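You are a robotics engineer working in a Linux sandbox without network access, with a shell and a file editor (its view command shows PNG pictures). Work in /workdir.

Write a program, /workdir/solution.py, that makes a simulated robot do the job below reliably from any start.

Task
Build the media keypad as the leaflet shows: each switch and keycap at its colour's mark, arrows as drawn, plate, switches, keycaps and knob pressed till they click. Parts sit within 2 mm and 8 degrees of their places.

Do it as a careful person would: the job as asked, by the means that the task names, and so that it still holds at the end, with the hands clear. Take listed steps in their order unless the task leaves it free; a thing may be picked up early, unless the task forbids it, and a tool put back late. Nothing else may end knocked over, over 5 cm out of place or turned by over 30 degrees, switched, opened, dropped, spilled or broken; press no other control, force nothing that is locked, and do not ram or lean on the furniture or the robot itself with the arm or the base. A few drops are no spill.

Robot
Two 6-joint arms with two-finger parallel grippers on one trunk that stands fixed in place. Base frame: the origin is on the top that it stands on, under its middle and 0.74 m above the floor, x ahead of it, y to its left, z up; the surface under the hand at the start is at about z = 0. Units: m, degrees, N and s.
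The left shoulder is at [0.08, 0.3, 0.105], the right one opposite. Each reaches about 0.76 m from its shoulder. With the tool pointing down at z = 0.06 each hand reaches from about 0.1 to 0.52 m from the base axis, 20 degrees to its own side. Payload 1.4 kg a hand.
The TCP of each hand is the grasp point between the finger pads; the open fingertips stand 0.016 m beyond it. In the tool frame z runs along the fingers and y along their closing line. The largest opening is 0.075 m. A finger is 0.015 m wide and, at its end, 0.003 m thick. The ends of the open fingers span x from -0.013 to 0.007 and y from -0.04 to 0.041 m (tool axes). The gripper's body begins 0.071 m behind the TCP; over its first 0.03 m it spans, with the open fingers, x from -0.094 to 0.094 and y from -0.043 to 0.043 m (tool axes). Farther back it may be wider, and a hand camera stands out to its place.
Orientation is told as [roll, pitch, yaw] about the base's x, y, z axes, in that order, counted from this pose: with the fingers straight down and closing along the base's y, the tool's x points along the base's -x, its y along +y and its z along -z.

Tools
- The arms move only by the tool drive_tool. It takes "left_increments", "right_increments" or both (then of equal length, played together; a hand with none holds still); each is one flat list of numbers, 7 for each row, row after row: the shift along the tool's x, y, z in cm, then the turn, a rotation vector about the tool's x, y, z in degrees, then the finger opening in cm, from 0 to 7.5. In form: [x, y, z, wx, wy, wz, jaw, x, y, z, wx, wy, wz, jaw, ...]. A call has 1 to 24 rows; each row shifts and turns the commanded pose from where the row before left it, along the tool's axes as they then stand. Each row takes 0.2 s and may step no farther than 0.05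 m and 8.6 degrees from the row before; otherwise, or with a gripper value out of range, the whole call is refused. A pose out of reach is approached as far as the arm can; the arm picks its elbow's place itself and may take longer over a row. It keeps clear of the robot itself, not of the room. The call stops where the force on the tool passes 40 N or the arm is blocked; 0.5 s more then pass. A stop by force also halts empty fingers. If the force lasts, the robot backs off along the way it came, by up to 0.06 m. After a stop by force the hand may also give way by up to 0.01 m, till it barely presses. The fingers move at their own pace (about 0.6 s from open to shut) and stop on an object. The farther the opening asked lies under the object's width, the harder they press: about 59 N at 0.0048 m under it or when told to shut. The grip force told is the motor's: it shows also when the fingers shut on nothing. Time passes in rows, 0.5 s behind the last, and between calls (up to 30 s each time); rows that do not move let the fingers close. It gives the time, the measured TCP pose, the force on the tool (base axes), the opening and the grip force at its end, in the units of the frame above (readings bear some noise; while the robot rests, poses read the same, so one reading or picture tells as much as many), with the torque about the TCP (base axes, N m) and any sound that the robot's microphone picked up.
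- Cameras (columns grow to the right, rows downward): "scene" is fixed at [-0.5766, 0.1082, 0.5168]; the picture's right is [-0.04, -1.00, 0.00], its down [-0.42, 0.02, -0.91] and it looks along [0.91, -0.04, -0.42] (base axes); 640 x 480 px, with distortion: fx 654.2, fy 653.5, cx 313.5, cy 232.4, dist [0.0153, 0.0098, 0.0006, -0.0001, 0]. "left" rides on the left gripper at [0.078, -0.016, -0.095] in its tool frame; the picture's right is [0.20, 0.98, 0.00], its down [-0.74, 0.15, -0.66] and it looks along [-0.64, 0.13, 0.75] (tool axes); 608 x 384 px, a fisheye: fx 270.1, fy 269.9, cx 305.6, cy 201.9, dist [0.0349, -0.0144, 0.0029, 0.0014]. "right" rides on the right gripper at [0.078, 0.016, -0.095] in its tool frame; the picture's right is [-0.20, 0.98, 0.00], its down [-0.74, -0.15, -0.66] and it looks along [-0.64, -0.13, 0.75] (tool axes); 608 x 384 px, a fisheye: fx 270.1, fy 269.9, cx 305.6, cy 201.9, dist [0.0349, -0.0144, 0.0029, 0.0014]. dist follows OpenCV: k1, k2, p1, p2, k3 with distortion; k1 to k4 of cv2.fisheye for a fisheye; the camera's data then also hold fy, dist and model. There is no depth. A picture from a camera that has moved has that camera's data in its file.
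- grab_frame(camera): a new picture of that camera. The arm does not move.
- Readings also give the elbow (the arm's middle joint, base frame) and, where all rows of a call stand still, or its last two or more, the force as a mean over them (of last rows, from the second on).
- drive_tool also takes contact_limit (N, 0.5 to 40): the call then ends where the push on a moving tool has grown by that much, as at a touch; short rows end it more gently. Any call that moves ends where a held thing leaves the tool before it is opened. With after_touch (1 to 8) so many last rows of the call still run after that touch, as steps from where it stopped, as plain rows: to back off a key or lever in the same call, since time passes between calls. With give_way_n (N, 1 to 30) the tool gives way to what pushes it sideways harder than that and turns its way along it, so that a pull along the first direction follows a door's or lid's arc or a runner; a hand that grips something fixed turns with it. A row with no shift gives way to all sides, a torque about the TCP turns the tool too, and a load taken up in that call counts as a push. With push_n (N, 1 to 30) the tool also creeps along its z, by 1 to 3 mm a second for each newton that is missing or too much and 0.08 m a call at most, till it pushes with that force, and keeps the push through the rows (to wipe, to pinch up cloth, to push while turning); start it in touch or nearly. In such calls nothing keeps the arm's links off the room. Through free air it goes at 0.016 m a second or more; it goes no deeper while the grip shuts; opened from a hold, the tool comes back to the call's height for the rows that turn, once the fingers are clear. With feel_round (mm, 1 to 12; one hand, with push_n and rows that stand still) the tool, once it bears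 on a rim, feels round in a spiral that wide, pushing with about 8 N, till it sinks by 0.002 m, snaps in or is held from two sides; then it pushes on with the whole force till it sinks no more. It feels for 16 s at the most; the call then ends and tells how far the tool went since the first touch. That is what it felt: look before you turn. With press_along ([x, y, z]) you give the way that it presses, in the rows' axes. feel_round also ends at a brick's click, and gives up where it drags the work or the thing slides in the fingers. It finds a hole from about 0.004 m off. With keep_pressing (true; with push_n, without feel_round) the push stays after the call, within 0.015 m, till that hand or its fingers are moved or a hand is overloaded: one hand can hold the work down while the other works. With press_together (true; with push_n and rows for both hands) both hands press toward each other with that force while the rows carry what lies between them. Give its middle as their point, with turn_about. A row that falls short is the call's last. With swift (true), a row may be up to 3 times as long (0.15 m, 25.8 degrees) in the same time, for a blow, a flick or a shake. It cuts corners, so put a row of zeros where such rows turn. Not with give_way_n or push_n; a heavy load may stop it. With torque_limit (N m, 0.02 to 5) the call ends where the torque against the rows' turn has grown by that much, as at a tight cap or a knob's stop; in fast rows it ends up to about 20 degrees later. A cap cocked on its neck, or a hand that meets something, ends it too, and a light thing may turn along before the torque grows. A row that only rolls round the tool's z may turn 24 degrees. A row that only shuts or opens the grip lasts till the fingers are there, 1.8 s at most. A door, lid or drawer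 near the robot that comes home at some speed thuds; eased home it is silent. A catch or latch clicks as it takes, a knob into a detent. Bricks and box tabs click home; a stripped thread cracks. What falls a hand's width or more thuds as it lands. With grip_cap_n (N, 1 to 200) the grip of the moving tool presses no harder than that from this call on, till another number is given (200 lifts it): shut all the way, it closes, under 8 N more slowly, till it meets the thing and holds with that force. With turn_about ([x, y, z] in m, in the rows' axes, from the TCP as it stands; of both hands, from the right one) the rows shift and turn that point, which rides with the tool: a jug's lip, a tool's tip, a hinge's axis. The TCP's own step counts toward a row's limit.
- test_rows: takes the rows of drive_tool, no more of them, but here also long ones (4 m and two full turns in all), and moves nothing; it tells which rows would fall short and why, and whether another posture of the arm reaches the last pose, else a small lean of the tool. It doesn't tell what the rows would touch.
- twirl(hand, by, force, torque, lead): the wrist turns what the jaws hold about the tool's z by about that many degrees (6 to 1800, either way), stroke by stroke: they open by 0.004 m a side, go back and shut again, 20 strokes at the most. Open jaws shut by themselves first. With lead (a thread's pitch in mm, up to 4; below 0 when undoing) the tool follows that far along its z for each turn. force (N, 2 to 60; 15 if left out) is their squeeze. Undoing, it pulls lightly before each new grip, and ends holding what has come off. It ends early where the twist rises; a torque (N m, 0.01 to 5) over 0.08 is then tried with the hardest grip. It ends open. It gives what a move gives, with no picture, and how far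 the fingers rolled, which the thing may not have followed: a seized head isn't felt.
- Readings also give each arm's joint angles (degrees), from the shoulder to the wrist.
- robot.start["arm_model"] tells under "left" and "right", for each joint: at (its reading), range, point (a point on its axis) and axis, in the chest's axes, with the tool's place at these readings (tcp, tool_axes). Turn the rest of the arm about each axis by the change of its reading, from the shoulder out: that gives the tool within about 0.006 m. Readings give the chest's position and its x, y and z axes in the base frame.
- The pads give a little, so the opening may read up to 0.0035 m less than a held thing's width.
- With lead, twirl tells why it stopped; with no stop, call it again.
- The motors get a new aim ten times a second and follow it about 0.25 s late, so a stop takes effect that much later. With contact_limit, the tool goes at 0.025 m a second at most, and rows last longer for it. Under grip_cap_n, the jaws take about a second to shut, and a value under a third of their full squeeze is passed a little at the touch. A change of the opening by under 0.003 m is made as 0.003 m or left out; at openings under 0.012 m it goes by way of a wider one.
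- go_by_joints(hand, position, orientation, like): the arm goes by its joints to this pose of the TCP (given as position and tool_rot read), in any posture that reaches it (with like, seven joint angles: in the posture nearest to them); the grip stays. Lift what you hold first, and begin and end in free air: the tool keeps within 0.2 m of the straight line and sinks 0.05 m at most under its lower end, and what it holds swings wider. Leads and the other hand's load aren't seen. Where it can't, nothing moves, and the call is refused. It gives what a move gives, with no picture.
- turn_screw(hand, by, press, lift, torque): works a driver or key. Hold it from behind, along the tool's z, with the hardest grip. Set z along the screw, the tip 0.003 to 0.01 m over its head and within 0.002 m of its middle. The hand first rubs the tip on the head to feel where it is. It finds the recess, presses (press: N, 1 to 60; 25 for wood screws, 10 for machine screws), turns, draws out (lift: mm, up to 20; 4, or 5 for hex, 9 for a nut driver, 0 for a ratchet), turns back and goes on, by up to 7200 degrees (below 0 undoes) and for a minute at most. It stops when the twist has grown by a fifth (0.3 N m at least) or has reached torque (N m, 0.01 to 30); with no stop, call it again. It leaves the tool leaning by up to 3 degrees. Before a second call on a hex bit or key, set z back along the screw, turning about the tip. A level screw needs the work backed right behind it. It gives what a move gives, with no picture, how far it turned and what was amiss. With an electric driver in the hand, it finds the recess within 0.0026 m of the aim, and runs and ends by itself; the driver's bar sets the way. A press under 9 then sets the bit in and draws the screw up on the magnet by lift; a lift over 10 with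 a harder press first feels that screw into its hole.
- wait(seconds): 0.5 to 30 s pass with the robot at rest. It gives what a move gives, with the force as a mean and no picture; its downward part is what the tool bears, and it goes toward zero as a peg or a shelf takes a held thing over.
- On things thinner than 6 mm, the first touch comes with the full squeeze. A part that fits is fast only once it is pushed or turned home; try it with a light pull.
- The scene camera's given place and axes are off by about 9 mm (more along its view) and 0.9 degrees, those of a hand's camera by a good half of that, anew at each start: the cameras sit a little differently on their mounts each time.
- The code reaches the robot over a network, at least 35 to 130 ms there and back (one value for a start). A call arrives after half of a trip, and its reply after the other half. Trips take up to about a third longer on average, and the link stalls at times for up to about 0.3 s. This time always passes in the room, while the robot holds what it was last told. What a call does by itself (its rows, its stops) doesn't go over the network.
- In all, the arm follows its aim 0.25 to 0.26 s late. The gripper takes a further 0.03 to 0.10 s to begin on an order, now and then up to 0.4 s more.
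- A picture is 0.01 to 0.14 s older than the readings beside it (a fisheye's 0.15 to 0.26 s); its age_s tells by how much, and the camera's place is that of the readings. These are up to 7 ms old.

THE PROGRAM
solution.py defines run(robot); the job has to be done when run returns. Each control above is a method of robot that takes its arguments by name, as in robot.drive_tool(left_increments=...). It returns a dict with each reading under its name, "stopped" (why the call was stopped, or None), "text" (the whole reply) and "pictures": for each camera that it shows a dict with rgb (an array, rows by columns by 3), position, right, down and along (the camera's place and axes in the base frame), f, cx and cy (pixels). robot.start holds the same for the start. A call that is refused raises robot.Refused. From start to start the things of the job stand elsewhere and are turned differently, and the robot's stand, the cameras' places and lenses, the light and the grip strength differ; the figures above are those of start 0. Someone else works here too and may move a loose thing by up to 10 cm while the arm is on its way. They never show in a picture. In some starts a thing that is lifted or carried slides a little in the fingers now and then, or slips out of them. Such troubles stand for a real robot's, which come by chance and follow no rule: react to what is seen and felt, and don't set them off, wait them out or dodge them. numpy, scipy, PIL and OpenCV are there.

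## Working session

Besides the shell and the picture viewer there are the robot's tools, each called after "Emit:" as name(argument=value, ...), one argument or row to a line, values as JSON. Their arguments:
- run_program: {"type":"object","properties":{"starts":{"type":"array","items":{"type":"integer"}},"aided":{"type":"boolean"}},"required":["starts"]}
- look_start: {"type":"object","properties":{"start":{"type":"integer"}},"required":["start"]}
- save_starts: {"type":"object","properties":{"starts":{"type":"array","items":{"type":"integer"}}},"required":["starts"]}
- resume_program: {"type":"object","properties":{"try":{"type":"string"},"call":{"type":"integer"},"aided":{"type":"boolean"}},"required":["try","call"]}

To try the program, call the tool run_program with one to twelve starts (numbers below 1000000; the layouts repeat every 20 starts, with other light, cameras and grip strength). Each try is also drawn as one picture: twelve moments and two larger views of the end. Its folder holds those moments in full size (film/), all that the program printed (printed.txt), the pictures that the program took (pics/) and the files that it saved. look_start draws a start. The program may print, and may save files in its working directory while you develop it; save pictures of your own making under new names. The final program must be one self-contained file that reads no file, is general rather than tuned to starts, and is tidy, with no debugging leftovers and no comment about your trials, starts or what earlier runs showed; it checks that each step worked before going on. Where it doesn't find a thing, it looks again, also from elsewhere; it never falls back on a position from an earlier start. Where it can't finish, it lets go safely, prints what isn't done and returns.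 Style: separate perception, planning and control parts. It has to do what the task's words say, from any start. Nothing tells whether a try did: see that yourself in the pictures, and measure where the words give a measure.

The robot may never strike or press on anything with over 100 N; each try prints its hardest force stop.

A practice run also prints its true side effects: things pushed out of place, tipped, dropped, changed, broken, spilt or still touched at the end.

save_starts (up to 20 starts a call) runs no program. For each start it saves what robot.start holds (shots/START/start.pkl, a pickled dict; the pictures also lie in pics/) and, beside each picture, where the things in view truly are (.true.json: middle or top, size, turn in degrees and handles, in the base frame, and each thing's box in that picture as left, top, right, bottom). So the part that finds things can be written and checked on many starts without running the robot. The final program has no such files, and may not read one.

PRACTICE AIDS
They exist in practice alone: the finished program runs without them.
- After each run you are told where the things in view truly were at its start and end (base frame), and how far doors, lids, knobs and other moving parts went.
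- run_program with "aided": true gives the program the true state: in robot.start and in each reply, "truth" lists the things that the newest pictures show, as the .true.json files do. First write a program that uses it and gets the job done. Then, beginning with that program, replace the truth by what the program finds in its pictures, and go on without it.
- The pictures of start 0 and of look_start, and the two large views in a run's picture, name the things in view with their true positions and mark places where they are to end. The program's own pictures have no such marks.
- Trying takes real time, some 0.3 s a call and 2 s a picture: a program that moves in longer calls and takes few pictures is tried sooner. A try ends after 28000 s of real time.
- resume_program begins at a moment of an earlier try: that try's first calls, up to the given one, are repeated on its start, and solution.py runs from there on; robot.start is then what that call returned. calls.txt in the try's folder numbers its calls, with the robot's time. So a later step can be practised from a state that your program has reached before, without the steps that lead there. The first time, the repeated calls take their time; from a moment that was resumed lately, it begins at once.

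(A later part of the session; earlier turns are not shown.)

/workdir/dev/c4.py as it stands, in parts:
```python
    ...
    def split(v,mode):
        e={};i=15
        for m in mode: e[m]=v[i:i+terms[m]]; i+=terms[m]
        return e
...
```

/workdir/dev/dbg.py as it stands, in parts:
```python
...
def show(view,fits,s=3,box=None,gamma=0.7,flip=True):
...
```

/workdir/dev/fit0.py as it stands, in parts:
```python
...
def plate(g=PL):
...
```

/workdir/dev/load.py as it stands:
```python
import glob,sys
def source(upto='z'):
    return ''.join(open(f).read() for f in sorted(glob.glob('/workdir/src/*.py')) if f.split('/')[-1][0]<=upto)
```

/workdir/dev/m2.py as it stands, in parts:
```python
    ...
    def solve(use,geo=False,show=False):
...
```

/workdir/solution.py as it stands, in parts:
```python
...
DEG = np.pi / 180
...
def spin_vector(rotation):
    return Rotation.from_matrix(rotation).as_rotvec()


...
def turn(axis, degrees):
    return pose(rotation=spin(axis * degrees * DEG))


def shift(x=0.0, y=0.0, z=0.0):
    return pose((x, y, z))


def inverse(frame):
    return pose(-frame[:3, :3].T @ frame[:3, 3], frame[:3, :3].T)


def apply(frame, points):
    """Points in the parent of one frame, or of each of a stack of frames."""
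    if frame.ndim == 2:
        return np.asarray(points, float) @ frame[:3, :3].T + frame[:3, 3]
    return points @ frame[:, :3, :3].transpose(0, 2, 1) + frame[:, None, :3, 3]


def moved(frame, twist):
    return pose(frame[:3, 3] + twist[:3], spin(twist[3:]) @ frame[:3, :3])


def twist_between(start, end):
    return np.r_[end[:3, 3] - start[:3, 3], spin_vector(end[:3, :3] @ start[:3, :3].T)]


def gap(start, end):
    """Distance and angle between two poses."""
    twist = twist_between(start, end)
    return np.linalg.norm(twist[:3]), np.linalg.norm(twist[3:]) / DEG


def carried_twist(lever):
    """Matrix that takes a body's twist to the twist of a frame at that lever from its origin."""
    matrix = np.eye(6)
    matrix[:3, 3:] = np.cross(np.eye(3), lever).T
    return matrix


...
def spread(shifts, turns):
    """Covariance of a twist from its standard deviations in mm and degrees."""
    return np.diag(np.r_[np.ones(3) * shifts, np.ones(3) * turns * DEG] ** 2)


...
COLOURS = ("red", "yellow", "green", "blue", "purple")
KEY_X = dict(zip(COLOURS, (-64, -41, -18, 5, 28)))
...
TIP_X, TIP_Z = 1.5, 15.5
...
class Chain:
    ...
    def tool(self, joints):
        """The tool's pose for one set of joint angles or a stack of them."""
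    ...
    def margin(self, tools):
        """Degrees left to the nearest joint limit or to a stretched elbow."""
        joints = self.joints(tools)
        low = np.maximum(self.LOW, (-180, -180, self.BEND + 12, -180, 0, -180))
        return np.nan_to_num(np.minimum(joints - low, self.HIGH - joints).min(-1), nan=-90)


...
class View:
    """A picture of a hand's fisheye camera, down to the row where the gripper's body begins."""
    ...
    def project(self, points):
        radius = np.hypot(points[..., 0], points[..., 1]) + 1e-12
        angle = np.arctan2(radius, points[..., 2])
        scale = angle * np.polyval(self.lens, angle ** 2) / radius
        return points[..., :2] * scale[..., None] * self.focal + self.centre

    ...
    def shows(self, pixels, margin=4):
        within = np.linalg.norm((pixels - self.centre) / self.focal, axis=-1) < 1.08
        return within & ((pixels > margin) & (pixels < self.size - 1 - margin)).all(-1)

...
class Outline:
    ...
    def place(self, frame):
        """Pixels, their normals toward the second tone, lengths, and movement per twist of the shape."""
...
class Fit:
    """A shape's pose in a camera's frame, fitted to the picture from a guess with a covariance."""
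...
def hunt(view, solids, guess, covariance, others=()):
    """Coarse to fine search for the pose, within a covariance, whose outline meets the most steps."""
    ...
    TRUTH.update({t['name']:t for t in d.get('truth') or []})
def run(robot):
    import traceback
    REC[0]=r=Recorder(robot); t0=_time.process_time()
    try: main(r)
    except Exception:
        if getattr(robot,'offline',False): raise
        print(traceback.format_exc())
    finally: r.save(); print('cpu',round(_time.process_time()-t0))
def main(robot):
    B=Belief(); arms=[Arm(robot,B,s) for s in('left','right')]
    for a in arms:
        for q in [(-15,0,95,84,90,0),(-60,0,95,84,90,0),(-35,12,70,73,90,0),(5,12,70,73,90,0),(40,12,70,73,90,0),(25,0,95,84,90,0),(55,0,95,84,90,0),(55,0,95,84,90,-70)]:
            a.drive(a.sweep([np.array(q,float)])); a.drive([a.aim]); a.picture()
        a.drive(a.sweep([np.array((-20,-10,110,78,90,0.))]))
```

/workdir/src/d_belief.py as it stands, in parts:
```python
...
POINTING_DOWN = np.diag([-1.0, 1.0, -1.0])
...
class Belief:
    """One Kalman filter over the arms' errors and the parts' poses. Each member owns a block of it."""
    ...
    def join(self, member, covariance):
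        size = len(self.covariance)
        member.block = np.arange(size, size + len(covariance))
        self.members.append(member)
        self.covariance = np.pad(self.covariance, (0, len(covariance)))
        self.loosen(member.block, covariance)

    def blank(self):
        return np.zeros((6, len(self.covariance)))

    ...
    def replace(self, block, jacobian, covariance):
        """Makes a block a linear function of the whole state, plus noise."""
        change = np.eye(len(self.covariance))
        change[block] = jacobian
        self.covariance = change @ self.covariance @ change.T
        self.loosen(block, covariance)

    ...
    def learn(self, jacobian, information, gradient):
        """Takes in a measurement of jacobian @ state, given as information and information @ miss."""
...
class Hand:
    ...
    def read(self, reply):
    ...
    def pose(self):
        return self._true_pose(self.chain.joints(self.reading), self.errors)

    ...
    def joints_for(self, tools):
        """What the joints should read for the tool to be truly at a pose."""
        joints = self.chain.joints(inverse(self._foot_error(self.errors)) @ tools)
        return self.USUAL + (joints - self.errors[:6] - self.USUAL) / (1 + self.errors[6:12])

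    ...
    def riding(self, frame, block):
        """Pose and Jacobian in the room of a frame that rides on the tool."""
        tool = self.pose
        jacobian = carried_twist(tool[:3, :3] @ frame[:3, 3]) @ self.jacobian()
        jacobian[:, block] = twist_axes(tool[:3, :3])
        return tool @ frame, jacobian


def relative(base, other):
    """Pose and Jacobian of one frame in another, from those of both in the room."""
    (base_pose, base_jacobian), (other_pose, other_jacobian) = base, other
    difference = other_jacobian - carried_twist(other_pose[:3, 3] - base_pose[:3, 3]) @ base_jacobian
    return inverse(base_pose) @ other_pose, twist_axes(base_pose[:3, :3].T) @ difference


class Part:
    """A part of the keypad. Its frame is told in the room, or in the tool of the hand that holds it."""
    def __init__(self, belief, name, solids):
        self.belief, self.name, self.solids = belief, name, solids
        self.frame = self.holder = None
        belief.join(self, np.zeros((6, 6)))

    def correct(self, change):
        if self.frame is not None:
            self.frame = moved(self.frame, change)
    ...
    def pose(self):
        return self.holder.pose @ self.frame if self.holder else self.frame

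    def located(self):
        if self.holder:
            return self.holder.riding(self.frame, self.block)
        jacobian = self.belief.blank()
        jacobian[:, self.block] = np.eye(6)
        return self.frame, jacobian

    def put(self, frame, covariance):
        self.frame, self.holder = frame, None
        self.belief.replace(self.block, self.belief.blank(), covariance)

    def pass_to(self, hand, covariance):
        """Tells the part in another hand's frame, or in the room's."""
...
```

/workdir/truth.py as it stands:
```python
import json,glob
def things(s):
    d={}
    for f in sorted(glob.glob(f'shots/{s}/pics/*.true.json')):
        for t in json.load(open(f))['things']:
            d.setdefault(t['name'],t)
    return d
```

```bash
cd /workdir; cat > dev/hooks.py <<'E'
import pickle as _pk, time as _time
np.set_printoptions(suppress=True,linewidth=200,precision=2)
TRUTH={}
class Recorder:
    def __init__(s,robot):
        s.robot=robot; s.start=robot.start; s.Refused=robot.Refused; s.log=[('start',{},s.strip(robot.start))]; s.now=0
        s.offline=getattr(robot,'offline',False) is True
        s.out=None if s.offline else open('notes.txt','w')
        TRUTH.update({t['name']:t for t in robot.start.get('truth') or []})
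    def strip(s,d):
        d=dict(d)
        if d.get('pictures'): d['pictures']={c:{**p,'rgb':cv2.imencode('.png',p['rgb'])[1]} for c,p in d['pictures'].items()}
        return d
    def __getattr__(s,name):
        def call(**kw):
            try: d=getattr(s.robot,name)(**kw)
            except s.Refused as e:
                s.log.append((name,kw,{'refused':str(e)})); note('REFUSED',name,str(e)[:200]); raise
            s.log.append((name,kw,d if s.offline else s.strip(d))); s.now=d.get('time',s.now); return d
        return call
    def save(s):
        if not s.offline: _pk.dump(s.log,open('rec.pkl','wb')); s.out.close()
REC=[None]; QUIET=[0]
def note(*a):
    r=REC[0]
    if r and len(r.log)<=QUIET[0]: return
    print('[%d %.0f]'%(len(r.log)-1,r.now) if r else '',*[round(float(x),2) if isinstance(x,(float,np.floating)) else x for x in a],file=r.out if r else None,flush=True)
SEEN=set()
def note_reply(arm,d):
    extra=[l for l in d['text'].split('\n') if l.strip() and not l.startswith(('time','left_','right_','chest','left joints','right joints','truth','No picture'))]
    extra=[l for l in extra if not('so far' in l and (l in SEEN or SEEN.add(l)))]
    if extra or d['stopped']: note('TEXT',d['stopped'],' | '.join(extra)[:400])
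def note_picture(arm,d):
    TRUTH.update({t['name']:t for t in d.get('truth') or []})
def run(robot):
    import traceback
    REC[0]=r=Recorder(robot); t0=_time.process_time()
    try: main(r)
    except Exception:
        if r.offline: raise
        print(traceback.format_exc()[-1500:])
    finally: r.save(); print('cpu',round(_time.process_time()-t0),'calls',len(r.log))
E
cat > src/e_sight.py <<'E'
# ======================================================================================
# Perception: following the parts from picture to picture
# ======================================================================================


class Tracker:
    """Fits the fingers and the known parts to each new picture and keeps the belief up to date."""

    def __init__(self, belief, parts):
        self.belief, self.parts = belief, parts

    def known(self):
        return [part for part in self.parts if part.frame is not None]

    def _learn(self, fit, guess, jacobian, floor):
        soften = np.linalg.inv(np.eye(6) + fit.information @ floor)
        gradient = fit.gradient + fit.information @ twist_between(guess, fit.pose)
        self.belief.learn(jacobian, soften @ fit.information, soften @ gradient)

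    def fit_fingers(self, hand, view):
        guess, jacobian = relative(hand.riding(hand.seat, hand.seat_block), (hand.pose, hand.jacobian()))
        doubt, floor = self.belief.doubt(jacobian), spread(0.1, 0.05)
        fit = Fit(view, hand.fingers, guess, doubt + floor, start=hunt(view, hand.fingers, guess, doubt))
        if fit.support > 0.6:
            self._learn(fit, guess, jacobian, floor)

    def surroundings(self, hand, part, place):
        """What may hide a part at that place or lie behind it, in the camera's frame."""
        to_camera = inverse(hand.camera)
        near = [other for other in self.known() if other is not part
                and np.linalg.norm(other.pose[:3, 3] - place[:3, 3]) < 25 + other.radius + part.radius]
        return [(hand.fingers, inverse(hand.seat))] + [(other.solids, to_camera @ other.pose) for other in near]

    def follow(self, hand, view, part):
        """Fits one part near where it is believed to be. Gives None where too little of it would show."""
        guess, jacobian = relative(hand.riding(hand.seat, hand.seat_block), part.located())
        if np.linalg.norm(guess[:3, 3]) > (420 if part.large else 280):
            return None
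        if not view.shows(view.project(guess[:3, 3]), -60 if part.large else 8):
            return None
        doubt, floor = self.belief.doubt(jacobian), spread(0.15, 0.1) if part.large else spread(0.3, 1)
        others = self.surroundings(hand, part, part.pose)
        fit = Fit(view, part.solids, guess, doubt + floor, others, hunt(view, part.solids, guess, doubt, others))
        if fit.length < (150 if part.large else 30):
            return None
        drift = twist_between(guess, fit.pose)
        surprise = drift @ np.linalg.solve(doubt + floor, drift)
        note_fit(hand, view, part, fit, surprise)
        if fit.support < 0.6 or surprise > 40:
            return False
        self._learn(fit, guess, jacobian, floor)
        return True

    def look(self, arm, parts):
        view = arm.picture()
        return [self.follow(arm, view, part) for part in parts]
E
cat >> dev/hooks.py <<'E'
FITS=[]
def note_fit(hand,view,part,fit,m):
    r=REC[0]
    if r and r.offline: FITS.append((len(r.log)-1,part.name,view,fit))
    note('   fit',part.name,'len %.0f sup %.2f m %.1f'%(fit.length,fit.support,m))
E
python - <<'E'
import re
p='/workdir/src/d_belief.py'; s=open(p).read()
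s=s.replace("""        self.frame = self.holder = None
        belief.join""","""        self.frame = self.holder = None
        self.points = np.vstack([solid.vertices for solid in solids])
        self.radius = np.linalg.norm(self.points, axis=1).max()
        self.large = self.radius > 50
        belief.join""")
open(p,'w').write(s)
E
cat > src/h_control.py <<'E'
# ======================================================================================
# Control
# ======================================================================================


class Arm(Hand):
    """Moves one arm. Goals are true poses; the aim is the pose that the motors were last told."""

    LAG = np.array([0.25, 0.7, 0.6, 0.35, 0.35, 0.45])

    def __init__(self, robot, belief, side):
        super().__init__(belief, side, robot.start)
        self.robot = robot
        self.aim = self.reading.copy()
        self.jaws = 75.0
        self.reply = robot.start
        self.sag = np.zeros(6)
        self.heard = []

    @property
    def joints(self):
        return self.chain.joints(self.reading)

    @property
    def force(self):
        return np.array(self.reply[self.side + "_contact_force"])

    def _take(self, reply):
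        self.reply = reply
        self.read(reply)
        note_reply(self, reply)
        self.heard += [line for line in reply["text"].lower().splitlines() if "click" in line]

    def drive(self, aims, **options):
        """One row for each aim. Tells whether all rows ran."""
        rows = []
        for aim in aims:
            step, self.aim = inverse(self.aim) @ aim, aim
            rows.append([*step[:3, 3] / 10, *spin_vector(step[:3, :3]) / DEG, self.jaws / 10])
        for first in range(0, len(rows), 24):
            increments = {self.side + "_increments": np.ravel(rows[first:first + 24]).tolist()}
            self._take(self.robot.drive_tool(**increments, **options))
            if self.reply["stopped"] or "out of reach" in self.reply["text"]:
                self.aim = self.reading.copy()
                return False
        return True

    def sweep(self, waypoints, step=40.0):
        """Aims for rows that lead through these joint readings."""
        aims, start = [], self.chain.joints(self.aim)
        for end in waypoints:
            tools = self.chain.tool(np.linspace(start, end, 21))
            distance, angle = np.max([gap(*pair) for pair in zip(tools, tools[1:])], axis=0) * 20
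            count = int(max(distance / step, angle / 7.5)) + 1
            aims += list(self.chain.tool(np.linspace(start, end, count + 1)[1:]))
            start = end
        return aims

    def run(self, path, step=40.0, **options):
        """Leads the joints through a path of readings, each aim ahead by what friction holds back."""
        lead, here, aims = self.chain.joints(self.aim) - self.joints, self.joints, []
        for joints in path:
            way = joints - here
            share = np.clip(np.abs(way) / 0.15, 0, 1)
            lead = lead + share * (self.sag + self.LAG * np.sign(way) - lead)
            aims.append(joints + lead)
            here = joints
        done = self.drive(self.sweep(aims, step), **options)
        note('   run way', way, 'miss', self.joints - here)
        return done

    def line(self, goal, step=8.0, **options):
        """Moves straight to a true pose."""
        start = self.pose
        twist = twist_between(start, goal)
        count = int(np.linalg.norm(twist[:3]) / step) + 1
        path = [self.joints_for(moved(start, twist * share)) for share in np.linspace(0, 1, count + 1)[1:]]
        return self.run(path, **options)

    def set_jaws(self, opening, **options):
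        self.jaws = float(np.clip(opening, 0, 75))
        self.drive([self.aim], **options)

    def picture(self):
        self.drive([self.aim])
        reply = self.robot.grab_frame(camera=self.side)
        note_picture(self, reply)
        return View(reply["pictures"][self.side])
E
cat > dev/mech.py <<'E'
HEIGHT={'keypad case':24,'circuit board':20,'switch plate':5,'volume knob':16}
def shape(n):
    return {'keypad case':case_shape,'circuit board':board_shape,'switch plate':plate_shape,'volume knob':knob_shape}.get(n,lambda:(switch_shape if 'switch' in n else keycap_shape)(n.split()[0]))()
NAMES=['keypad case','circuit board','switch plate']+[c+' key switch' for c in COLOURS]+[c+' keycap' for c in COLOURS]+['volume knob']
class W: pass
def setup(robot):
    W.B=Belief(); W.arms={s:Arm(robot,W.B,s) for s in('left','right')}
    W.P={n:Part(W.B,n,shape(n)) for n in NAMES}; W.T=Tracker(W.B,list(W.P.values()))
    for s,a in W.arms.items(): W.T.fit_fingers(a,View(robot.start['pictures'][s]))
def from_truth(n):
    t=TRUTH[n]; c=np.array(t['centre'])*1000; hh=HEIGHT.get(n,18.6 if 'switch' in n else 12); z=c[2]-hh/2
    if abs(z)<1.2: z=0
    if 'plate' in n and abs(z-14)<1: z=14
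    W.P[n].put(shift(c[0],c[1],z)@turn(Z,t['yaw']),spread([.5,.5,.1 if z in(0,14) else .6],[.2,.2,.6]))
def near(p,r=200):
    return sorted([o for o in W.T.known() if np.linalg.norm(o.pose[:3,3]-p[:3,3])<r],key=lambda o:not o.large)
def travel(a,goal,h=70):
    up=a.pose.copy(); up[2,3]=max(up[2,3],h); ov=goal.copy(); ov[2,3]=max(goal[2,3],h)
    a.run([a.joints_for(x) for x in(up,ov,goal)])
def park(a): a.run([a.joints_for(shift(z=40)@a.pose),np.array((0,-20,115,82,90,0.))])
def grasp(point,yaw,pitch): return shift(*point)@turn(Z,yaw)@pose(rotation=POINTING_DOWN)@turn(Y,pitch)@shift(-TIP_X,0,-TIP_Z)
def choose(part,point,yaws,goals):
    best=None
    for a in W.arms.values():
        for y in yaws:
            for pt in(0,-15,15,-30,30):
                g=grasp(point,y,pt)
                for go in goals:
                    m=min(25,a.chain.margin(part.pose@g),a.chain.margin(go@g))-abs(pt)*.3
                    if best is None or m>best[0]: best=(m,a,g,go,y,pt)
    note('choose',part.name,best[0],best[1].side,best[4:]); return best[1:4] if best[0]>3 else None
def err(a,goal): t=twist_between(goal,a.pose); return np.r_[t[:3],t[3:]/DEG]
def pick(a,part,g,width,top):
    a.jaws=min(75,width+16)
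    travel(a,shift(z=top+40)@part.pose@g); 
    if not W.T.look(a,[part]+[o for o in near(part.pose,150) if o is not part])[0]:
        from_truth(part.name); travel(a,shift(z=top+40)@part.pose@g); W.T.look(a,[part])
    a.line(shift(z=top+4)@part.pose@g); W.T.look(a,[part]); note('over',err(a,shift(z=top+4)@part.pose@g))
    a.line(shift(z=2)@part.pose@g); W.T.look(a,[part])
    for i in range(4):
        a.line(part.pose@g); e=err(a,part.pose@g); note('at',e,a.force)
        if np.abs(e[:3]).max()<.7: break
    a.set_jaws(0); note('grip',a.opening,a.reply[a.side+'_gripper_force'],err(a,part.pose@g))
    part.pass_to(a,spread((.4,2,.4),(2,2,4)))
    j=W.B.blank(); j[:,part.block]=np.eye(6); I=np.diag([0,1/.3**2,0,1/(1.5*DEG)**2,0,1/DEG**2])
    ctr=apply(g,[TIP_X,0,TIP_Z]); t=twist_between(part.frame,inverse(g)); t[1]=-apply(part.frame,ctr)[1]; j[1,part.block]=carried_twist(part.frame[:3,:3]@ctr)[1]
    W.B.learn(j,I,I@t); b=part.frame
    a.line(shift(z=35)@a.pose); r=W.T.look(a,[part]); t=twist_between(inverse(g),part.frame); note('held',r,a.opening,t[:3],t[3:]/DEG,'vs',twist_between(b,part.frame)[:3])
def perr(part,slot): t=twist_between(np.eye(4),inverse(slot)@part.pose); return np.r_[t[:3],t[3:]/DEG]
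def tr(n): t=TRUTH.get(n); return t and (np.array(t['centre'])*1000,t['yaw'],t['tilt'])
def align(a,part,slot,h,refs,tol=.4,n=5):
    for i in range(n):
        a.line(shift(z=h)@slot()@inverse(part.frame)); W.T.look(a,refs+[part]); e=perr(part,slot()); note('align',e)
        if np.hypot(*e[:2])<tol and abs(e[2]-h)<1.2 and (not part.large or abs(e[5])<.4): break
def lower(a,part,slot,hs,**kw):
    for h in hs:
        base=shift(z=h)@slot()@inverse(part.frame); a.run([a.joints_for(base)],**kw); note('lower',h,perr(part,slot()),'F',a.force,'dq',a.chain.joints(a.aim)-a.joints)
def push(a,part,slot,ds):
    for d in ds:
        a.drive([shift(z=-d)@a.aim,shift(z=-d)@a.aim]); note('push',d,perr(part,slot()),'F',a.force,'dq',a.chain.joints(a.aim)-a.joints,'w',a.opening)
        if a.heard or a.force[2]>32: break
def release(a,part,width,refs,slot):
    a.drive(a.sweep([a.joints])); a.set_jaws(min(75,width+10)); part.pass_to(None,spread((.7,.7,1.5),1.5))
    a.line(shift(z=25)@a.pose); W.T.look(a,refs+[part]); note('RELEASED',part.name,perr(part,slot()),tr(part.name),a.heard); a.heard=[]
def survey(robot):
    for a in W.arms.values():
        for q in [(15,0,95,84,90,0),(55,0,95,84,90,0)]:
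            a.run([np.array(q,float)]); v=a.picture(); W.T.fit_fingers(a,v)
            for n in NAMES:
                if n in TRUTH and W.P[n].frame is None: from_truth(n)
            for p in sorted(W.T.known(),key=lambda o:not o.large): W.T.follow(a,v,p)
        park(a)
def use(a):
    for b in W.arms.values():
        if b is not a and b.joints[1]>-15: park(b)
def do_board():
    P=W.P; case,part=P['keypad case'],P['circuit board']; slot=lambda:case.pose@shift(z=15.4)
    a,g,_=choose(part,(58,0,3),(0,90,180,270),[slot()]); use(a); pick(a,part,g,12,18)
    travel(a,shift(z=35)@slot()@inverse(part.frame)); W.T.look(a,[case,part]); align(a,part,slot,11,[case],.7)
    lower(a,part,slot,[7,3,0]); push(a,part,slot,[2,2]); release(a,part,12,[case],slot)
def do_plate():
    P=W.P; case,board,part=P['keypad case'],P['circuit board'],P['switch plate']; slot=lambda:case.pose@shift(z=17)
    a,g,_=choose(part,(0,0,-1),(0,180),[slot()]); use(a); pick(a,part,g,52,7)
    travel(a,shift(z=40)@slot()@inverse(part.frame)); W.T.look(a,[board,case,part]); align(a,part,slot,20,[board,case],.7)
    lower(a,part,slot,[14,9,5,2,0]); push(a,part,slot,[3]*12); release(a,part,60,[case],slot)
def do_small(n,point,width,top,x,z,h,yaws=(0,90,180,270),hs=()):
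    P=W.P; plate,part=P['switch plate'],P[n]
    c=choose(part,point,(0,90,180,270),[plate.pose@shift(x,0,z)@turn(Z,y) for y in yaws])
    if not c: return
    a,g,go=c; use(a); rel=inverse(plate.pose)@go; slot=lambda:plate.pose@rel
    pick(a,part,g,width,top); refs=lambda:[o for o in near(go,100) if o is not part and o.name not in('keypad case','circuit board')]
    travel(a,shift(z=h+20)@slot()@inverse(part.frame)); W.T.look(a,refs()+[part]); align(a,part,slot,h,refs())
    lower(a,part,slot,hs); push(a,part,slot,[3]*12); release(a,part,width,refs(),slot)
E
cat > dev/e8.py <<'E'
def main(robot):
    setup(robot); survey(robot); do_board(); do_plate()
    for c in COLOURS[:3]: do_small(c+' key switch',(0,0,7.3),15.4,12,KEY_X[c],5-7.56,10,hs=(7,4,1))
E
cat > dev/build.py <<'E'
import sys
from load import *
s=source().replace('def run(robot)','def main(robot)')+open('/workdir/dev/hooks.py').read()
for f in sys.argv[1:]: s+=open(f).read()
open('/workdir/solution.py','w').write(s)
E
cd dev; python build.py mech.py e8.py; cd ..; python - <<'E'
from truth import things
import numpy as np
for s in(18,10,17,4,7,5,12):
    T=things(s); print(s,{n.replace('key ','').replace('keypad ',''):(np.round(np.array(t['centre'][:2])*1000).astype(int).tolist(),round(t['yaw']),t['tilt']) for n,t in T.items() if any(k in n for k in('case','circuit','switch plate','red key s','yellow key s','green key s'))})
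E
```

```text
18 {'case': ([318, 272], -166, 0), 'circuit board': ([153, 466], -20, 2), 'switch plate': ([339, 474], -91, 0), 'red switch': ([451, 10], -80, 0), 'yellow switch': ([374, 154], -7, 0), 'green switch': ([389, -6], -130, 0)}
10 {'case': ([276, 43], 15, 0), 'circuit board': ([182, 320], -97, 0), 'switch plate': ([344, 234], -92, 0), 'red switch': ([171, -257], 42, 0), 'yellow switch': ([348, -131], 49, 0), 'green switch': ([404, -272], -177, 0)}
17 {'case': ([427, 112], 92, 0), 'circuit board': ([115, 19], 107, 15), 'switch plate': ([362, 341], -62, 0), 'red switch': ([411, -169], 84, 0), 'yellow switch': ([275, 150], -98, 0), 'green switch': ([369, -196], -33, 0)}
4 {'case': ([385, 205], 134, 0), 'circuit board': ([335, 335], -175, 0), 'switch plate': ([358, 474], -76, 0), 'red switch': ([358, 80], -97, 0), 'yellow switch': ([188, 248], -153, 0), 'green switch': ([393, 8], -172, 0)}
7 {'case': ([413, -42], 115, 0), 'circuit board': ([167, 445], -43, 0), 'switch plate': ([371, 341], -69, 0), 'red switch': ([381, 80], 136, 0), 'yellow switch': ([378, 146], -20, 0), 'green switch': ([228, 52], 36, 0)}
5 {'case': ([352, -171], -170, 0), 'circuit board': ([144, -10], 97, 0), 'switch plate': ([378, 53], -102, 0), 'red switch': ([356, -352], 93, 0), 'yellow switch': ([208, -151], -159, 0), 'green switch': ([140, -328], 170, 0)}
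12 {'case': ([365, 137], -128, 0), 'circuit board': ([293, 293], -74, 0), 'switch plate': ([537, 278], -152, 0), 'red switch': ([234, -108], 81, 0), 'yellow switch': ([239, 87], 153, 0), 'green switch': ([184, -81], 56, 0)}
```

Emit:
run_program(
  starts=[10,4],
  aided=true,
)

```text
start 10: the program ran to its end; ended at 257 s after 276 calls; force stops 0; side effects: none; picture: runs/010_start10/film.png
truly, at the start (base frame, m): keypad case middle [0.276, 0.043, 0.012], turned 15.0 degrees; circuit board middle [0.182, 0.32, 0.01], turned -97.0 degrees; switch plate middle [0.344, 0.234, 0.016], turned -92.0 degrees; red key switch middle [0.171, -0.257, 0.009], turned 42.0 degrees; yellow key switch middle [0.348, -0.131, 0.009], turned 49.0 degrees; green key switch middle [0.404, -0.272, 0.009], turned -177.0 degrees; blue key switch middle [0.3, -0.137, 0.014], turned -90.0 degrees; purple key switch middle [0.353, -0.199, 0.009], turned 27.0 degrees; red keycap middle [0.093, -0.001, 0.006], turned -49.0 degrees; yellow keycap middle [0.213, -0.13, 0.006], turned -68.0 degrees; green keycap middle [0.23, -0.053, 0.006], turned 108.0 degrees; blue keycap middle [0.245, -0.283, 0.006], turned 128.0 degrees; purple keycap middle [0.358, -0.093, 0.006], turned -159.0 degrees; volume knob middle [0.332, -0.048, 0.008], turned 159.0 degrees; plate rest middle [0.344, 0.234, 0.007], turned -92.0 degrees; board rest middle [0.254, 0.262, 0.007], turned -71.0 degrees
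truly, at the end (base frame, m): keypad case middle [0.276, 0.043, 0.012], turned 15.0 degrees; circuit board middle [0.28, 0.042, 0.033], turned 16.0 degrees; switch plate middle [0.275, 0.044, 0.031], turned 17.0 degrees; yellow key switch middle [0.233, 0.03, 0.039], turned 16.0 degrees; green key switch middle [0.258, 0.039, 0.034], turned 17.0 degrees; blue key switch middle [0.3, -0.137, 0.014], turned -90.0 degrees; purple key switch middle [0.353, -0.199, 0.009], turned 27.0 degrees; red keycap middle [0.093, -0.001, 0.006], turned -49.0 degrees; yellow keycap middle [0.213, -0.13, 0.006], turned -68.0 degrees; green keycap middle [0.23, -0.053, 0.006], turned 108.0 degrees; purple keycap middle [0.358, -0.093, 0.006], turned -159.0 degrees; volume knob middle [0.332, -0.048, 0.008], turned 159.0 degrees; board rest middle [0.254, 0.262, 0.007], turned -71.0 degrees; plate rest middle [0.344, 0.234, 0.007], turned -92.0 degrees; switch holder middle [0.3, -0.171, 0.004], turned -90.0 degrees; leaflet middle [0.53, -0.002, 0.133], turned -100.0 degrees
cpu 8 calls 277

start 4: the program ran to its end; ended at 253 s after 276 calls; force stops 0; side effects: none; picture: runs/010_start4/film.png
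truly, at the start (base frame, m): keypad case middle [0.385, 0.205, 0.012], turned 134.0 degrees; circuit board middle [0.335, 0.335, 0.01], turned -175.0 degrees; switch plate middle [0.358, 0.474, 0.016], turned -76.0 degrees; red key switch middle [0.358, 0.08, 0.009], turned -97.0 degrees; yellow key switch middle [0.188, 0.248, 0.009], turned -153.0 degrees; green key switch middle [0.393, 0.008, 0.009], turned -172.0 degrees; blue key switch middle [0.296, 0.041, 0.014], turned -89.0 degrees; purple key switch middle [0.297, 0.007, 0.014], turned -89.0 degrees; red keycap middle [0.161, 0.194, 0.006], turned 107.0 degrees; yellow keycap middle [0.175, -0.03, 0.006], turned -123.0 degrees; green keycap middle [0.097, 0.145, 0.006], turned 100.0 degrees; blue keycap middle [0.121, 0.05, 0.006], turned -105.0 degrees; purple keycap middle [0.275, 0.15, 0.006], turned 51.0 degrees; volume knob middle [0.428, 0.07, 0.008], turned 34.0 degrees; plate rest middle [0.358, 0.474, 0.007], turned -76.0 degrees; leaflet middle [0.626, 0.204, 0.133], turned -88.0 degrees
truly, at the end (base frame, m): keypad case middle [0.385, 0.205, 0.012], turned 134.0 degrees; circuit board middle [0.385, 0.205, 0.025], turned 135.0 degrees; switch plate middle [0.385, 0.205, 0.019], turned 134.0 degrees; red key switch middle [0.43, 0.159, 0.024], turned 45.0 degrees; yellow key switch middle [0.408, 0.176, 0.028], turned -45.0 degrees; green key switch middle [0.393, 0.193, 0.028], turned -137.0 degrees; blue key switch middle [0.296, 0.041, 0.014], turned -89.0 degrees; purple key switch middle [0.297, 0.007, 0.014], turned -89.0 degrees; red keycap middle [0.161, 0.194, 0.006], turned 107.0 degrees; yellow keycap middle [0.175, -0.03, 0.006], turned -123.0 degrees; green keycap middle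 [0.097, 0.145, 0.006], turned 100.0 degrees; blue keycap middle [0.121, 0.05, 0.006], turned -105.0 degrees; purple keycap middle [0.275, 0.15, 0.006], turned 51.0 degrees; volume knob middle [0.428, 0.07, 0.008], turned 34.0 degrees; switch holder middle [0.297, 0.007, 0.004], turned -89.0 degrees; leaflet middle [0.626, 0.204, 0.133], turned -88.0 degrees
cpu 9 calls 277
```

```bash
cd /workdir; grep -v "run way\|   fit" runs/010_start4/notes.txt | cut -c1-210 | head -120
```

```text
[7 7] TEXT None left hand out of reach, approached as far as the arm can: row 1 (row 1: joint 4 at its end (1 is at the shoulder); short by 0.005 m and 0.0 degrees)
[11 11] TEXT None right hand out of reach, approached as far as the arm can: row 6 (row 6: the arm would meet the other arm; short by 0.023 m and 6.0 degrees)
[14 13] TEXT None right hand out of reach, approached as far as the arm can: row 1 (row 1: joint 4 at its end (1 is at the shoulder); short by 0.005 m and 0.0 degrees)
[14 13] choose circuit board 25.0 left (180, 0)
[15 14] TEXT None right hand out of reach, approached as far as the arm can: row 1 (row 1: joint 4 at its end (1 is at the shoulder); short by 0.02 m and 0.0 degrees)
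[24 22] over [-1.41  0.65 -0.47  0.    0.66  0.  ]
[28 25] at [-1.87  0.37  0.19  0.02  0.47  0.13] [ 0.3 -1.2  1.5]
[29 26] at [-1.57  0.29  0.4  -0.06  0.45 -0.2 ] [0.3 0.3 1.6]
[30 27] at [-1.82  0.04  0.52  0.01  0.48  0.41] [ 1.1 -0.1  1. ]
[31 28] at [-1.76  0.29  0.52  0.03  0.47  0.08] [1.4 0.2 1.8]
[32 29] grip 10.8 54.1 [-1.85  0.1   0.63 -0.07  0.46  0.18]
[35 31] held [False] 10.8 [-1.99 -0.09  0.16] [-0.01 -0.47  0.08] vs [0. 0. 0.]
[41 37] align [ 1.78  0.85  9.74  0.39 -0.69  0.04]
[44 39] align [ 1.18  0.78 10.12  0.18 -0.29 -0.14]
[47 41] align [ 0.72  0.01 11.07  0.02 -0.1   0.59]
[50 43] align [-0.6  -0.08 12.03  0.08  0.11 -0.03]
[51 44] lower 7 [ 0.47 -0.87  7.03 -0.11 -0.29  0.06] F [ 0.9 -0.3  0.6] dq [ 0.04  0.51  0.87 -0.64 -0.03  0.02]
[52 44] lower 3 [ 0.65 -0.82  2.92 -0.21 -0.29  0.05] F [-0.2  0.3  0.2] dq [-0.13  0.51  0.75 -0.54 -0.69 -0.11]
[53 45] lower 0 [ 0.68 -0.66  0.06 -0.02 -0.19 -0.01] F [ 0.  -0.3  1.4] dq [-0.02  0.55  0.75 -0.56 -0.47 -0.12]
[54 46] push 2 [-0.08 -1.2  -0.12 -0.12 -0.09  0.02] F [ 1.6 -0.2  3.1] dq [-0.07  0.63  1.08 -0.84 -0.5  -0.16] w 10.8
[55 47] push 2 [-0.25 -1.23 -0.1  -0.21  0.01  0.01] F [ 1.5 -1.1  4.9] dq [-0.1   0.88  1.23 -1.1  -0.54 -0.19] w 10.8
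[60 51] RELEASED circuit board [ 0.97 -0.93  1.29 -0.21 -0.03  0.26] (array([385., 205.,  25.]), 135.0, 0) []
[60 51] choose switch plate 25.0 left (180, 0)
[61 52] TEXT None right hand out of reach, approached as far as the arm can: row 1 (row 1: joint 4 at its end (1 is at the shoulder); short by 0.02 m and 0.0 degrees)
[67 61] over [-1.98 -1.56 -0.17  0.09  0.42 -0.06]
[71 64] at [-1.2  -1.38  0.43  0.1   0.15  0.41] [-0.1 -0.5  0.6]
[72 65] at [-0.22 -0.06  0.44  0.16  0.05 -0.1 ] [-3.4 -2.7 -0.8]
[73 66] grip 51.1 54.0 [ 0.86  0.97  1.12  0.32 -0.22 -0.01]
[76 69] held [True] 51.1 [ 0.53 -0.01  0.97] [ 0.1   0.26 -0.03] vs [-0.27 -0.03 -0.13]
[82 78] align [ 1.66  0.88 17.16  0.2  -0.58  0.1 ]
[85 79] align [-1.64 -0.49 19.99 -0.11  0.11  0.12]
[88 81] align [-0.31  0.09 20.06 -0.   -0.09  0.09]
[89 82] lower 14 [ 2.74  1.32 12.66  0.28 -0.69 -0.08] F [-2.1  0.6 -0.6] dq [-0.05  0.34  0.37 -0.72 -0.49 -0.41]
[90 83] lower 9 [ 1.61  0.9   8.3   0.19 -0.49  0.01] F [ 1.7 -2.   1.5] dq [-0.07  0.43  0.59 -0.7  -0.49 -0.03]
[91 84] lower 5 [ 1.35  0.84  7.12  0.19 -0.39  0.03] F [ 1.6 -0.5  4.5] dq [-0.15  0.54  0.99 -1.19 -0.45 -0.14]
[92 85] lower 2 [ 1.25  0.86  6.92  0.19 -0.39  0.07] F [ 2.7 -0.4  6.3] dq [-0.13  0.85  1.45 -1.78 -0.44 -0.29]
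[93 86] lower 0 [ 1.26  0.87  6.85  0.09 -0.18  0.06] F [ 2.8 -1.6  7.2] dq [-0.18  1.19  1.43 -1.88 -0.44 -0.44]
[94 87] push 3 [ 1.28  0.8   6.75  0.09 -0.18  0.02] F [ 0.7 -1.6  9. ] dq [-0.13  1.39  1.83 -2.46 -0.45 -0.39] w 51.1
[95 88] push 3 [ 1.47  0.79  6.41 -0.11  0.12  0.04] F [ 0.6 -1.5 10.8] dq [-0.17  1.96  1.64 -2.5  -0.49 -0.42] w 51.1
[96 89] push 3 [ 1.43  0.78  6.23 -0.11  0.22  0.04] F [ 1.6 -2.3 11.5] dq [-0.15  2.25  1.9  -2.95 -0.45 -0.4 ] w 51.1
[97 90] push 3 [ 1.36  0.83  6.12 -0.21  0.22  0.04] F [ 2.4 -2.6 14.1] dq [-0.2   2.49  2.23 -3.47 -0.53 -0.45] w 51.1
[98 91] push 3 [ 1.4   0.87  6.04 -0.31  0.32  0.03] F [ 2.3 -2.5 15. ] dq [-0.23  2.85  2.4  -3.87 -0.58 -0.47] w 51.1
[99 92] push 3 [ 1.22  0.84  6.15 -0.41  0.42  0.03] F [ 1.8 -2.3 15.7] dq [-0.25  3.17  2.66 -4.33 -0.62 -0.5 ] w 51.1
[100 93] push 3 [ 1.19  0.81  5.97 -0.51  0.52  0.02] F [ 1.7 -1.4 18.9] dq [-0.27  3.52  2.83 -4.71 -0.67 -0.51] w 51.1
[101 94] push 3 [ 1.22  0.88  5.99 -0.51  0.62  0.02] F [ 1.3 -1.5 19. ] dq [-0.26  3.87  3.05 -5.18 -0.62 -0.5 ] w 51.1
[102 95] push 3 [ 1.15  0.84  5.83 -0.61  0.82  0.01] F [ 0.6 -2.1 21.7] dq [-0.26  4.31  3.1  -5.45 -0.62 -0.5 ] w 51.1
[103 96] push 3 [ 1.22  0.89  5.82 -0.7   0.82  0.01] F [ 1.3 -1.4 20.8] dq [-0.31  4.62  3.35 -5.97 -0.71 -0.54] w 51.1
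[104 97] push 3 [ 1.17  0.96  5.44 -0.71  0.92 -0.02] F [-0.3 -1.9 24.3] dq [-0.27  4.95  3.5  -6.36 -0.67 -0.5 ] w 51.1
[105 98] push 3 [ 1.13  0.95  5.36 -0.7   1.02  0.08] F [-0.9 -0.5 25.2] dq [-0.24  5.28  3.72 -6.82 -0.62 -0.57] w 51.1
[110 102] RELEASED switch plate [ 1.92  1.06  7.52 -0.48  0.06  0.02] (array([383., 204.,  26.]), 134.0, 0) []
[110 102] choose red key switch 21.38 left (0, 0)
[111 103] TEXT None right hand out of reach, approached as far as the arm can: row 1 (row 1: joint 4 at its end (1 is at the shoulder); short by 0.02 m and 0.0 degrees)
[117 109] over [-0.99  1.54 -1.55  0.7   0.6  -0.05]
[121 112] at [-1.34  1.69 -0.36  0.47  0.59  0.04] [ 1.2 -1.8 -0.9]
[122 113] at [-1.49  1.54 -0.17  0.47  0.58  0.04] [ 0.6 -1.1 -0.3]
[123 114] at [-1.36  1.51 -0.07  0.47  0.58 -0.  ] [ 1.8 -1.   0.1]
[124 115] at [-1.36  1.51 -0.17  0.47  0.58 -0.  ] [-0.2 -1.6  0. ]
[125 116] grip 14.4 53.7 [-1.4   1.47  0.04  0.45  0.49  0.26]
[128 118] held [True] 14.4 [-2.1  -0.17 -0.07] [ 1.63 -3.14 -0.28] vs [-0.65 -0.24 -0.09]
[134 126] align [0.65 1.47 9.48 0.02 0.04 0.19]
[137 128] align [ 2.53  1.03  9.52  0.47 -0.29  0.18]
[140 130] align [ 2.13  0.13  9.33  0.2  -0.    0.17]
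[143 132] align [ 2.03  0.77  8.73  0.35 -0.28  0.  ]
[146 134] align [ 1.89  0.46  8.74  0.23 -0.3   0.27]
[147 135] lower 7 [ 1.85  0.21  8.47  0.02 -0.21 -0.14] F [ 2.8 -0.8  0.5] dq [ 0.11 -0.88  0.94 -0.6  -0.37 -0.17]
[148 136] lower 4 [ 0.94  0.4   5.69  0.12 -0.07  0.37] F [ 1.2 -0.1  0.6] dq [ 0.22  0.07  0.82 -0.71 -0.14  0.21]
[149 136] lower 1 [ 1.45  0.51  2.32  0.31 -0.28 -0.02] F [-1.5  0.4  1.4] dq [ 0.1   0.61  1.09 -0.85  0.05 -0.41]
[150 138] push 3 [ 1.69 -0.4  -1.68  0.31 -0.27 -0.02] F [ 0.9 -0.2  1.4] dq [ 0.07  0.36  1.28 -0.8   0.05 -0.44] w 14.4
[151 138] push 3 [ 2.06 -0.71 -4.26  0.2  -0.36 -0.04] F [ 0.8 -0.3  0.8] dq [ 0.1   0.44  1.27 -0.73  0.02 -0.42] w 14.4
[152 140] push 3 [ 2.18 -1.03 -4.43  0.1  -0.45 -0.01] F [2.4 0.5 5. ] dq [ 0.06  0.63  1.63 -1.14 -0.01 -0.47] w 14.4
[153 140] push 3 [ 2.26 -1.1  -4.63  0.1  -0.45 -0.01] F [3.5 0.4 5.6] dq [ 0.06  0.72  2.12 -1.72 -0.01 -0.46] w 14.4
[154 142] push 3 [ 2.13 -1.23 -5.1  -0.01 -0.45 -0.02] F [ 4.  -0.9  7.9] dq [ 0.07  0.92  2.37 -2.08  0.04 -0.45] w 14.4
[155 143] push 3 [ 2.02 -1.28 -5.38 -0.11 -0.44 -0.05] F [ 3.5 -0.5  9.2] dq [ 0.1   1.15  2.61 -2.47  0.09 -0.42] w 14.4
[156 144] push 3 [ 2.06 -1.33 -5.55 -0.21 -0.54 -0.04] F [ 3.5 -1.2 10.4] dq [ 0.09  1.43  2.8  -2.81  0.06 -0.44] w 14.4
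[157 145] push 3 [ 1.78 -1.43 -6.   -0.42 -0.54 -0.07] F [ 3.8 -0.4 10.9] dq [ 0.13  1.78  2.81 -3.    0.16 -0.39] w 14.4
[158 146] push 3 [ 1.75 -1.41 -6.17 -0.52 -0.63 -0.07] F [ 3.7 -0.2 12. ] dq [ 0.11  2.11  2.94 -3.31  0.13 -0.42] w 14.4
[159 147] push 3 [ 1.53 -1.59 -6.32 -0.73 -0.63 -0.1 ] F [ 2.6  0.2 12.9] dq [ 0.15  2.45  3.03 -3.57  0.23 -0.37] w 14.4
[160 148] push 3 [ 1.23 -1.49 -6.31 -1.14 -0.82 -0.08] F [ 3.1 -0.4 14.5] dq [ 0.12  3.21  2.5  -3.36  0.27 -0.41] w 14.4
[161 149] push 3 [ 1.23 -1.53 -6.39 -1.24 -0.82 -0.08] F [ 1.   1.5 14. ] dq [ 0.14  3.47  2.73 -3.77  0.32 -0.38] w 14.4
[166 153] RELEASED red key switch [ 0.99 -1.49 -3.09 -0.79 -0.42 -1.5 ] (array([430., 159.,  25.]), 44.0, 0) []
[166 153] choose yellow key switch 23.14 left (90, 0)
[167 154] TEXT None right hand out of reach, approached as far as the arm can: row 1 (row 1: joint 4 at its end (1 is at the shoulder); short by 0.02 m and 0.0 degrees)
[173 161] over [-1.84  0.22 -1.62  0.45  0.75  0.22]
[177 164] at [-1.26 -0.13  0.67  0.12  0.19  0.21] [ 0.7 -0.2  0. ]
[178 165] at [-2.44  0.76 -1.89  0.61  1.    0.18] [0.8 0.1 0.5]
[179 166] at [-1.66  0.19 -0.55  0.21  0.45  0.08] [ 0.9 -0.6  0. ]
[180 167] at [-0.55 -0.04  0.35  0.02 -0.09  0.04] [-0.1 -0.8 -0.7]
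[181 168] grip 14.4 54.3 [-0.66 -0.04  0.45  0.02 -0.09  0.04]
[184 170] held [False] 14.4 [-0.25  0.01  0.45] [0.01 0.02 0.  ] vs [0. 0. 0.]
[190 177] align [-1.23 -1.13  8.79 -0.6   0.46  0.04]
[193 179] align [-2.39 -0.64  7.86 -0.2   0.51 -0.41]
[196 181] align [-0.04  0.4   9.76 -0.24  0.11  0.43]
[199 183] align [-1.48  0.76  8.97 -0.01  0.3  -0.01]
[202 185] align [-1.39 -0.15  9.2  -0.12  0.38  0.13]
[203 186] lower 7 [-1.3  -0.    7.89 -0.12  0.38  0.1 ] F [1.9 0.8 0.8] dq [-0.23 -0.95  1.11 -1.01 -0.5  -0.49]
[204 187] lower 4 [-1.18  0.21  5.8  -0.03  0.28  0.18] F [ 2.2 -0.7  0.2] dq [-0.24 -0.82  1.11 -1.02 -0.53 -0.62]
[205 188] lower 1 [-1.07  0.41  2.71  0.07  0.19  0.19] F [ 2.1 -1.1  0.6] dq [-0.25 -0.59  0.93 -0.82 -0.53 -0.62]
[206 189] push 3 [-1.2   0.18  0.23  0.07  0.09  0.18] F [ 1.8 -1.   0.6] dq [-0.24 -0.42  0.78 -0.76 -0.48 -0.6 ] w 14.4
[207 190] push 3 [-1.02  0.42 -1.46  0.17 -0.01  0.18] F [ 0.7 -0.3  1.5] dq [-0.25 -0.26  0.87 -0.87 -0.51 -0.61] w 14.4
[208 191] push 3 [-0.83  0.32 -1.94  0.17 -0.11  0.18] F [ 2.8 -0.6  2.5] dq [-0.25 -0.07  1.16 -1.26 -0.45 -0.61] w 14.4
[209 192] push 3 [-0.83  0.32 -2.15  0.17 -0.11  0.18] F [3.2 0.2 5.6] dq [-0.25  0.07  1.59 -1.83 -0.45 -0.61] w 14.4
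[210 193] push 3 [-0.79  0.21 -2.22  0.27 -0.21  0.18] F [ 2.8 -0.3  6.5] dq [-0.28  0.37  1.82 -2.23 -0.48 -0.64] w 14.4
[211 194] push 3 [-0.67  0.1  -2.39  0.28 -0.41  0.1 ] F [3.5 0.3 7.7] dq [-0.18  0.69  1.99 -2.54 -0.38 -0.53] w 14.4
[212 195] push 3 [-0.3  -0.08 -2.52  0.37 -0.71  0.13] F [2.2 0.  9.1] dq [-0.24  1.13  1.98 -2.67 -0.3  -0.58] w 14.4
[213 196] push 3 [-0.26 -0.22 -2.6   0.37 -0.81  0.13] F [ 1.7  0.4 10.3] dq [-0.23  1.4   2.25 -3.12 -0.25 -0.57] w 14.4
[214 197] push 3 [-0.15 -0.28 -2.77  0.37 -0.91  0.13] F [ 2.3  0.4 10.6] dq [-0.22  1.64  2.52 -3.56 -0.2  -0.56] w 14.4
[215 198] push 3 [-0.14 -0.58 -2.93  0.38 -1.11  0.08] F [ 2.4 -0.5 13. ] dq [-0.17  2.03  2.58 -3.84 -0.09 -0.5 ] w 14.4
[216 199] push 3 [-0.03 -0.83 -3.19  0.38 -1.32  0.04] F [ 2.   0.2 13.4] dq [-0.13  2.4   2.66 -4.11  0.01 -0.46] w 14.4
[217 200] push 3 [ 0.01 -0.82 -3.27  0.38 -1.42  0.04] F [ 1.8  0.7 13.7] dq [-0.11  2.67  2.92 -4.55  0.07 -0.43] w 14.4
[222 204] RELEASED yellow key switch [-2.48 -1.66 -1.85  0.86 -2.81  0.56] (array([407., 176.,  29.]), -45.0, 0) []
[222 204] choose green key switch 20.5 left (90, -15)
[223 205] TEXT None right hand out of reach, approached as far as the arm can: row 1 (row 1: joint 4 at its end (1 is at the shoulder); short by 0.02 m and 0.0 degrees)
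[229 213] over [-0.84  0.92  1.18  0.31  0.25  0.18]
[233 216] at [-0.41  0.39  0.71  0.2   0.17  0.1 ] [ 0.  -0.8  0. ]
[234 217] at [-0.44  0.42  0.6   0.19  0.18  0.29] [-1.7  1.2 -1.3]
[235 218] grip 14.4 53.9 [-0.45  0.33  0.78  0.19  0.18  0.32]
[238 220] held [True] 14.4 [-0.68  0.06  0.89] [-0.4  -3.65 -1.44] vs [-0.42  0.04  0.02]
[244 226] align [ 1.62 -1.65  9.64 -0.34 -0.02  0.14]
[247 228] align [ 0.33  0.81 11.94  0.09  0.19 -0.08]
[250 230] align [ 0.7  -1.38  9.65 -0.19  0.12 -0.28]
```

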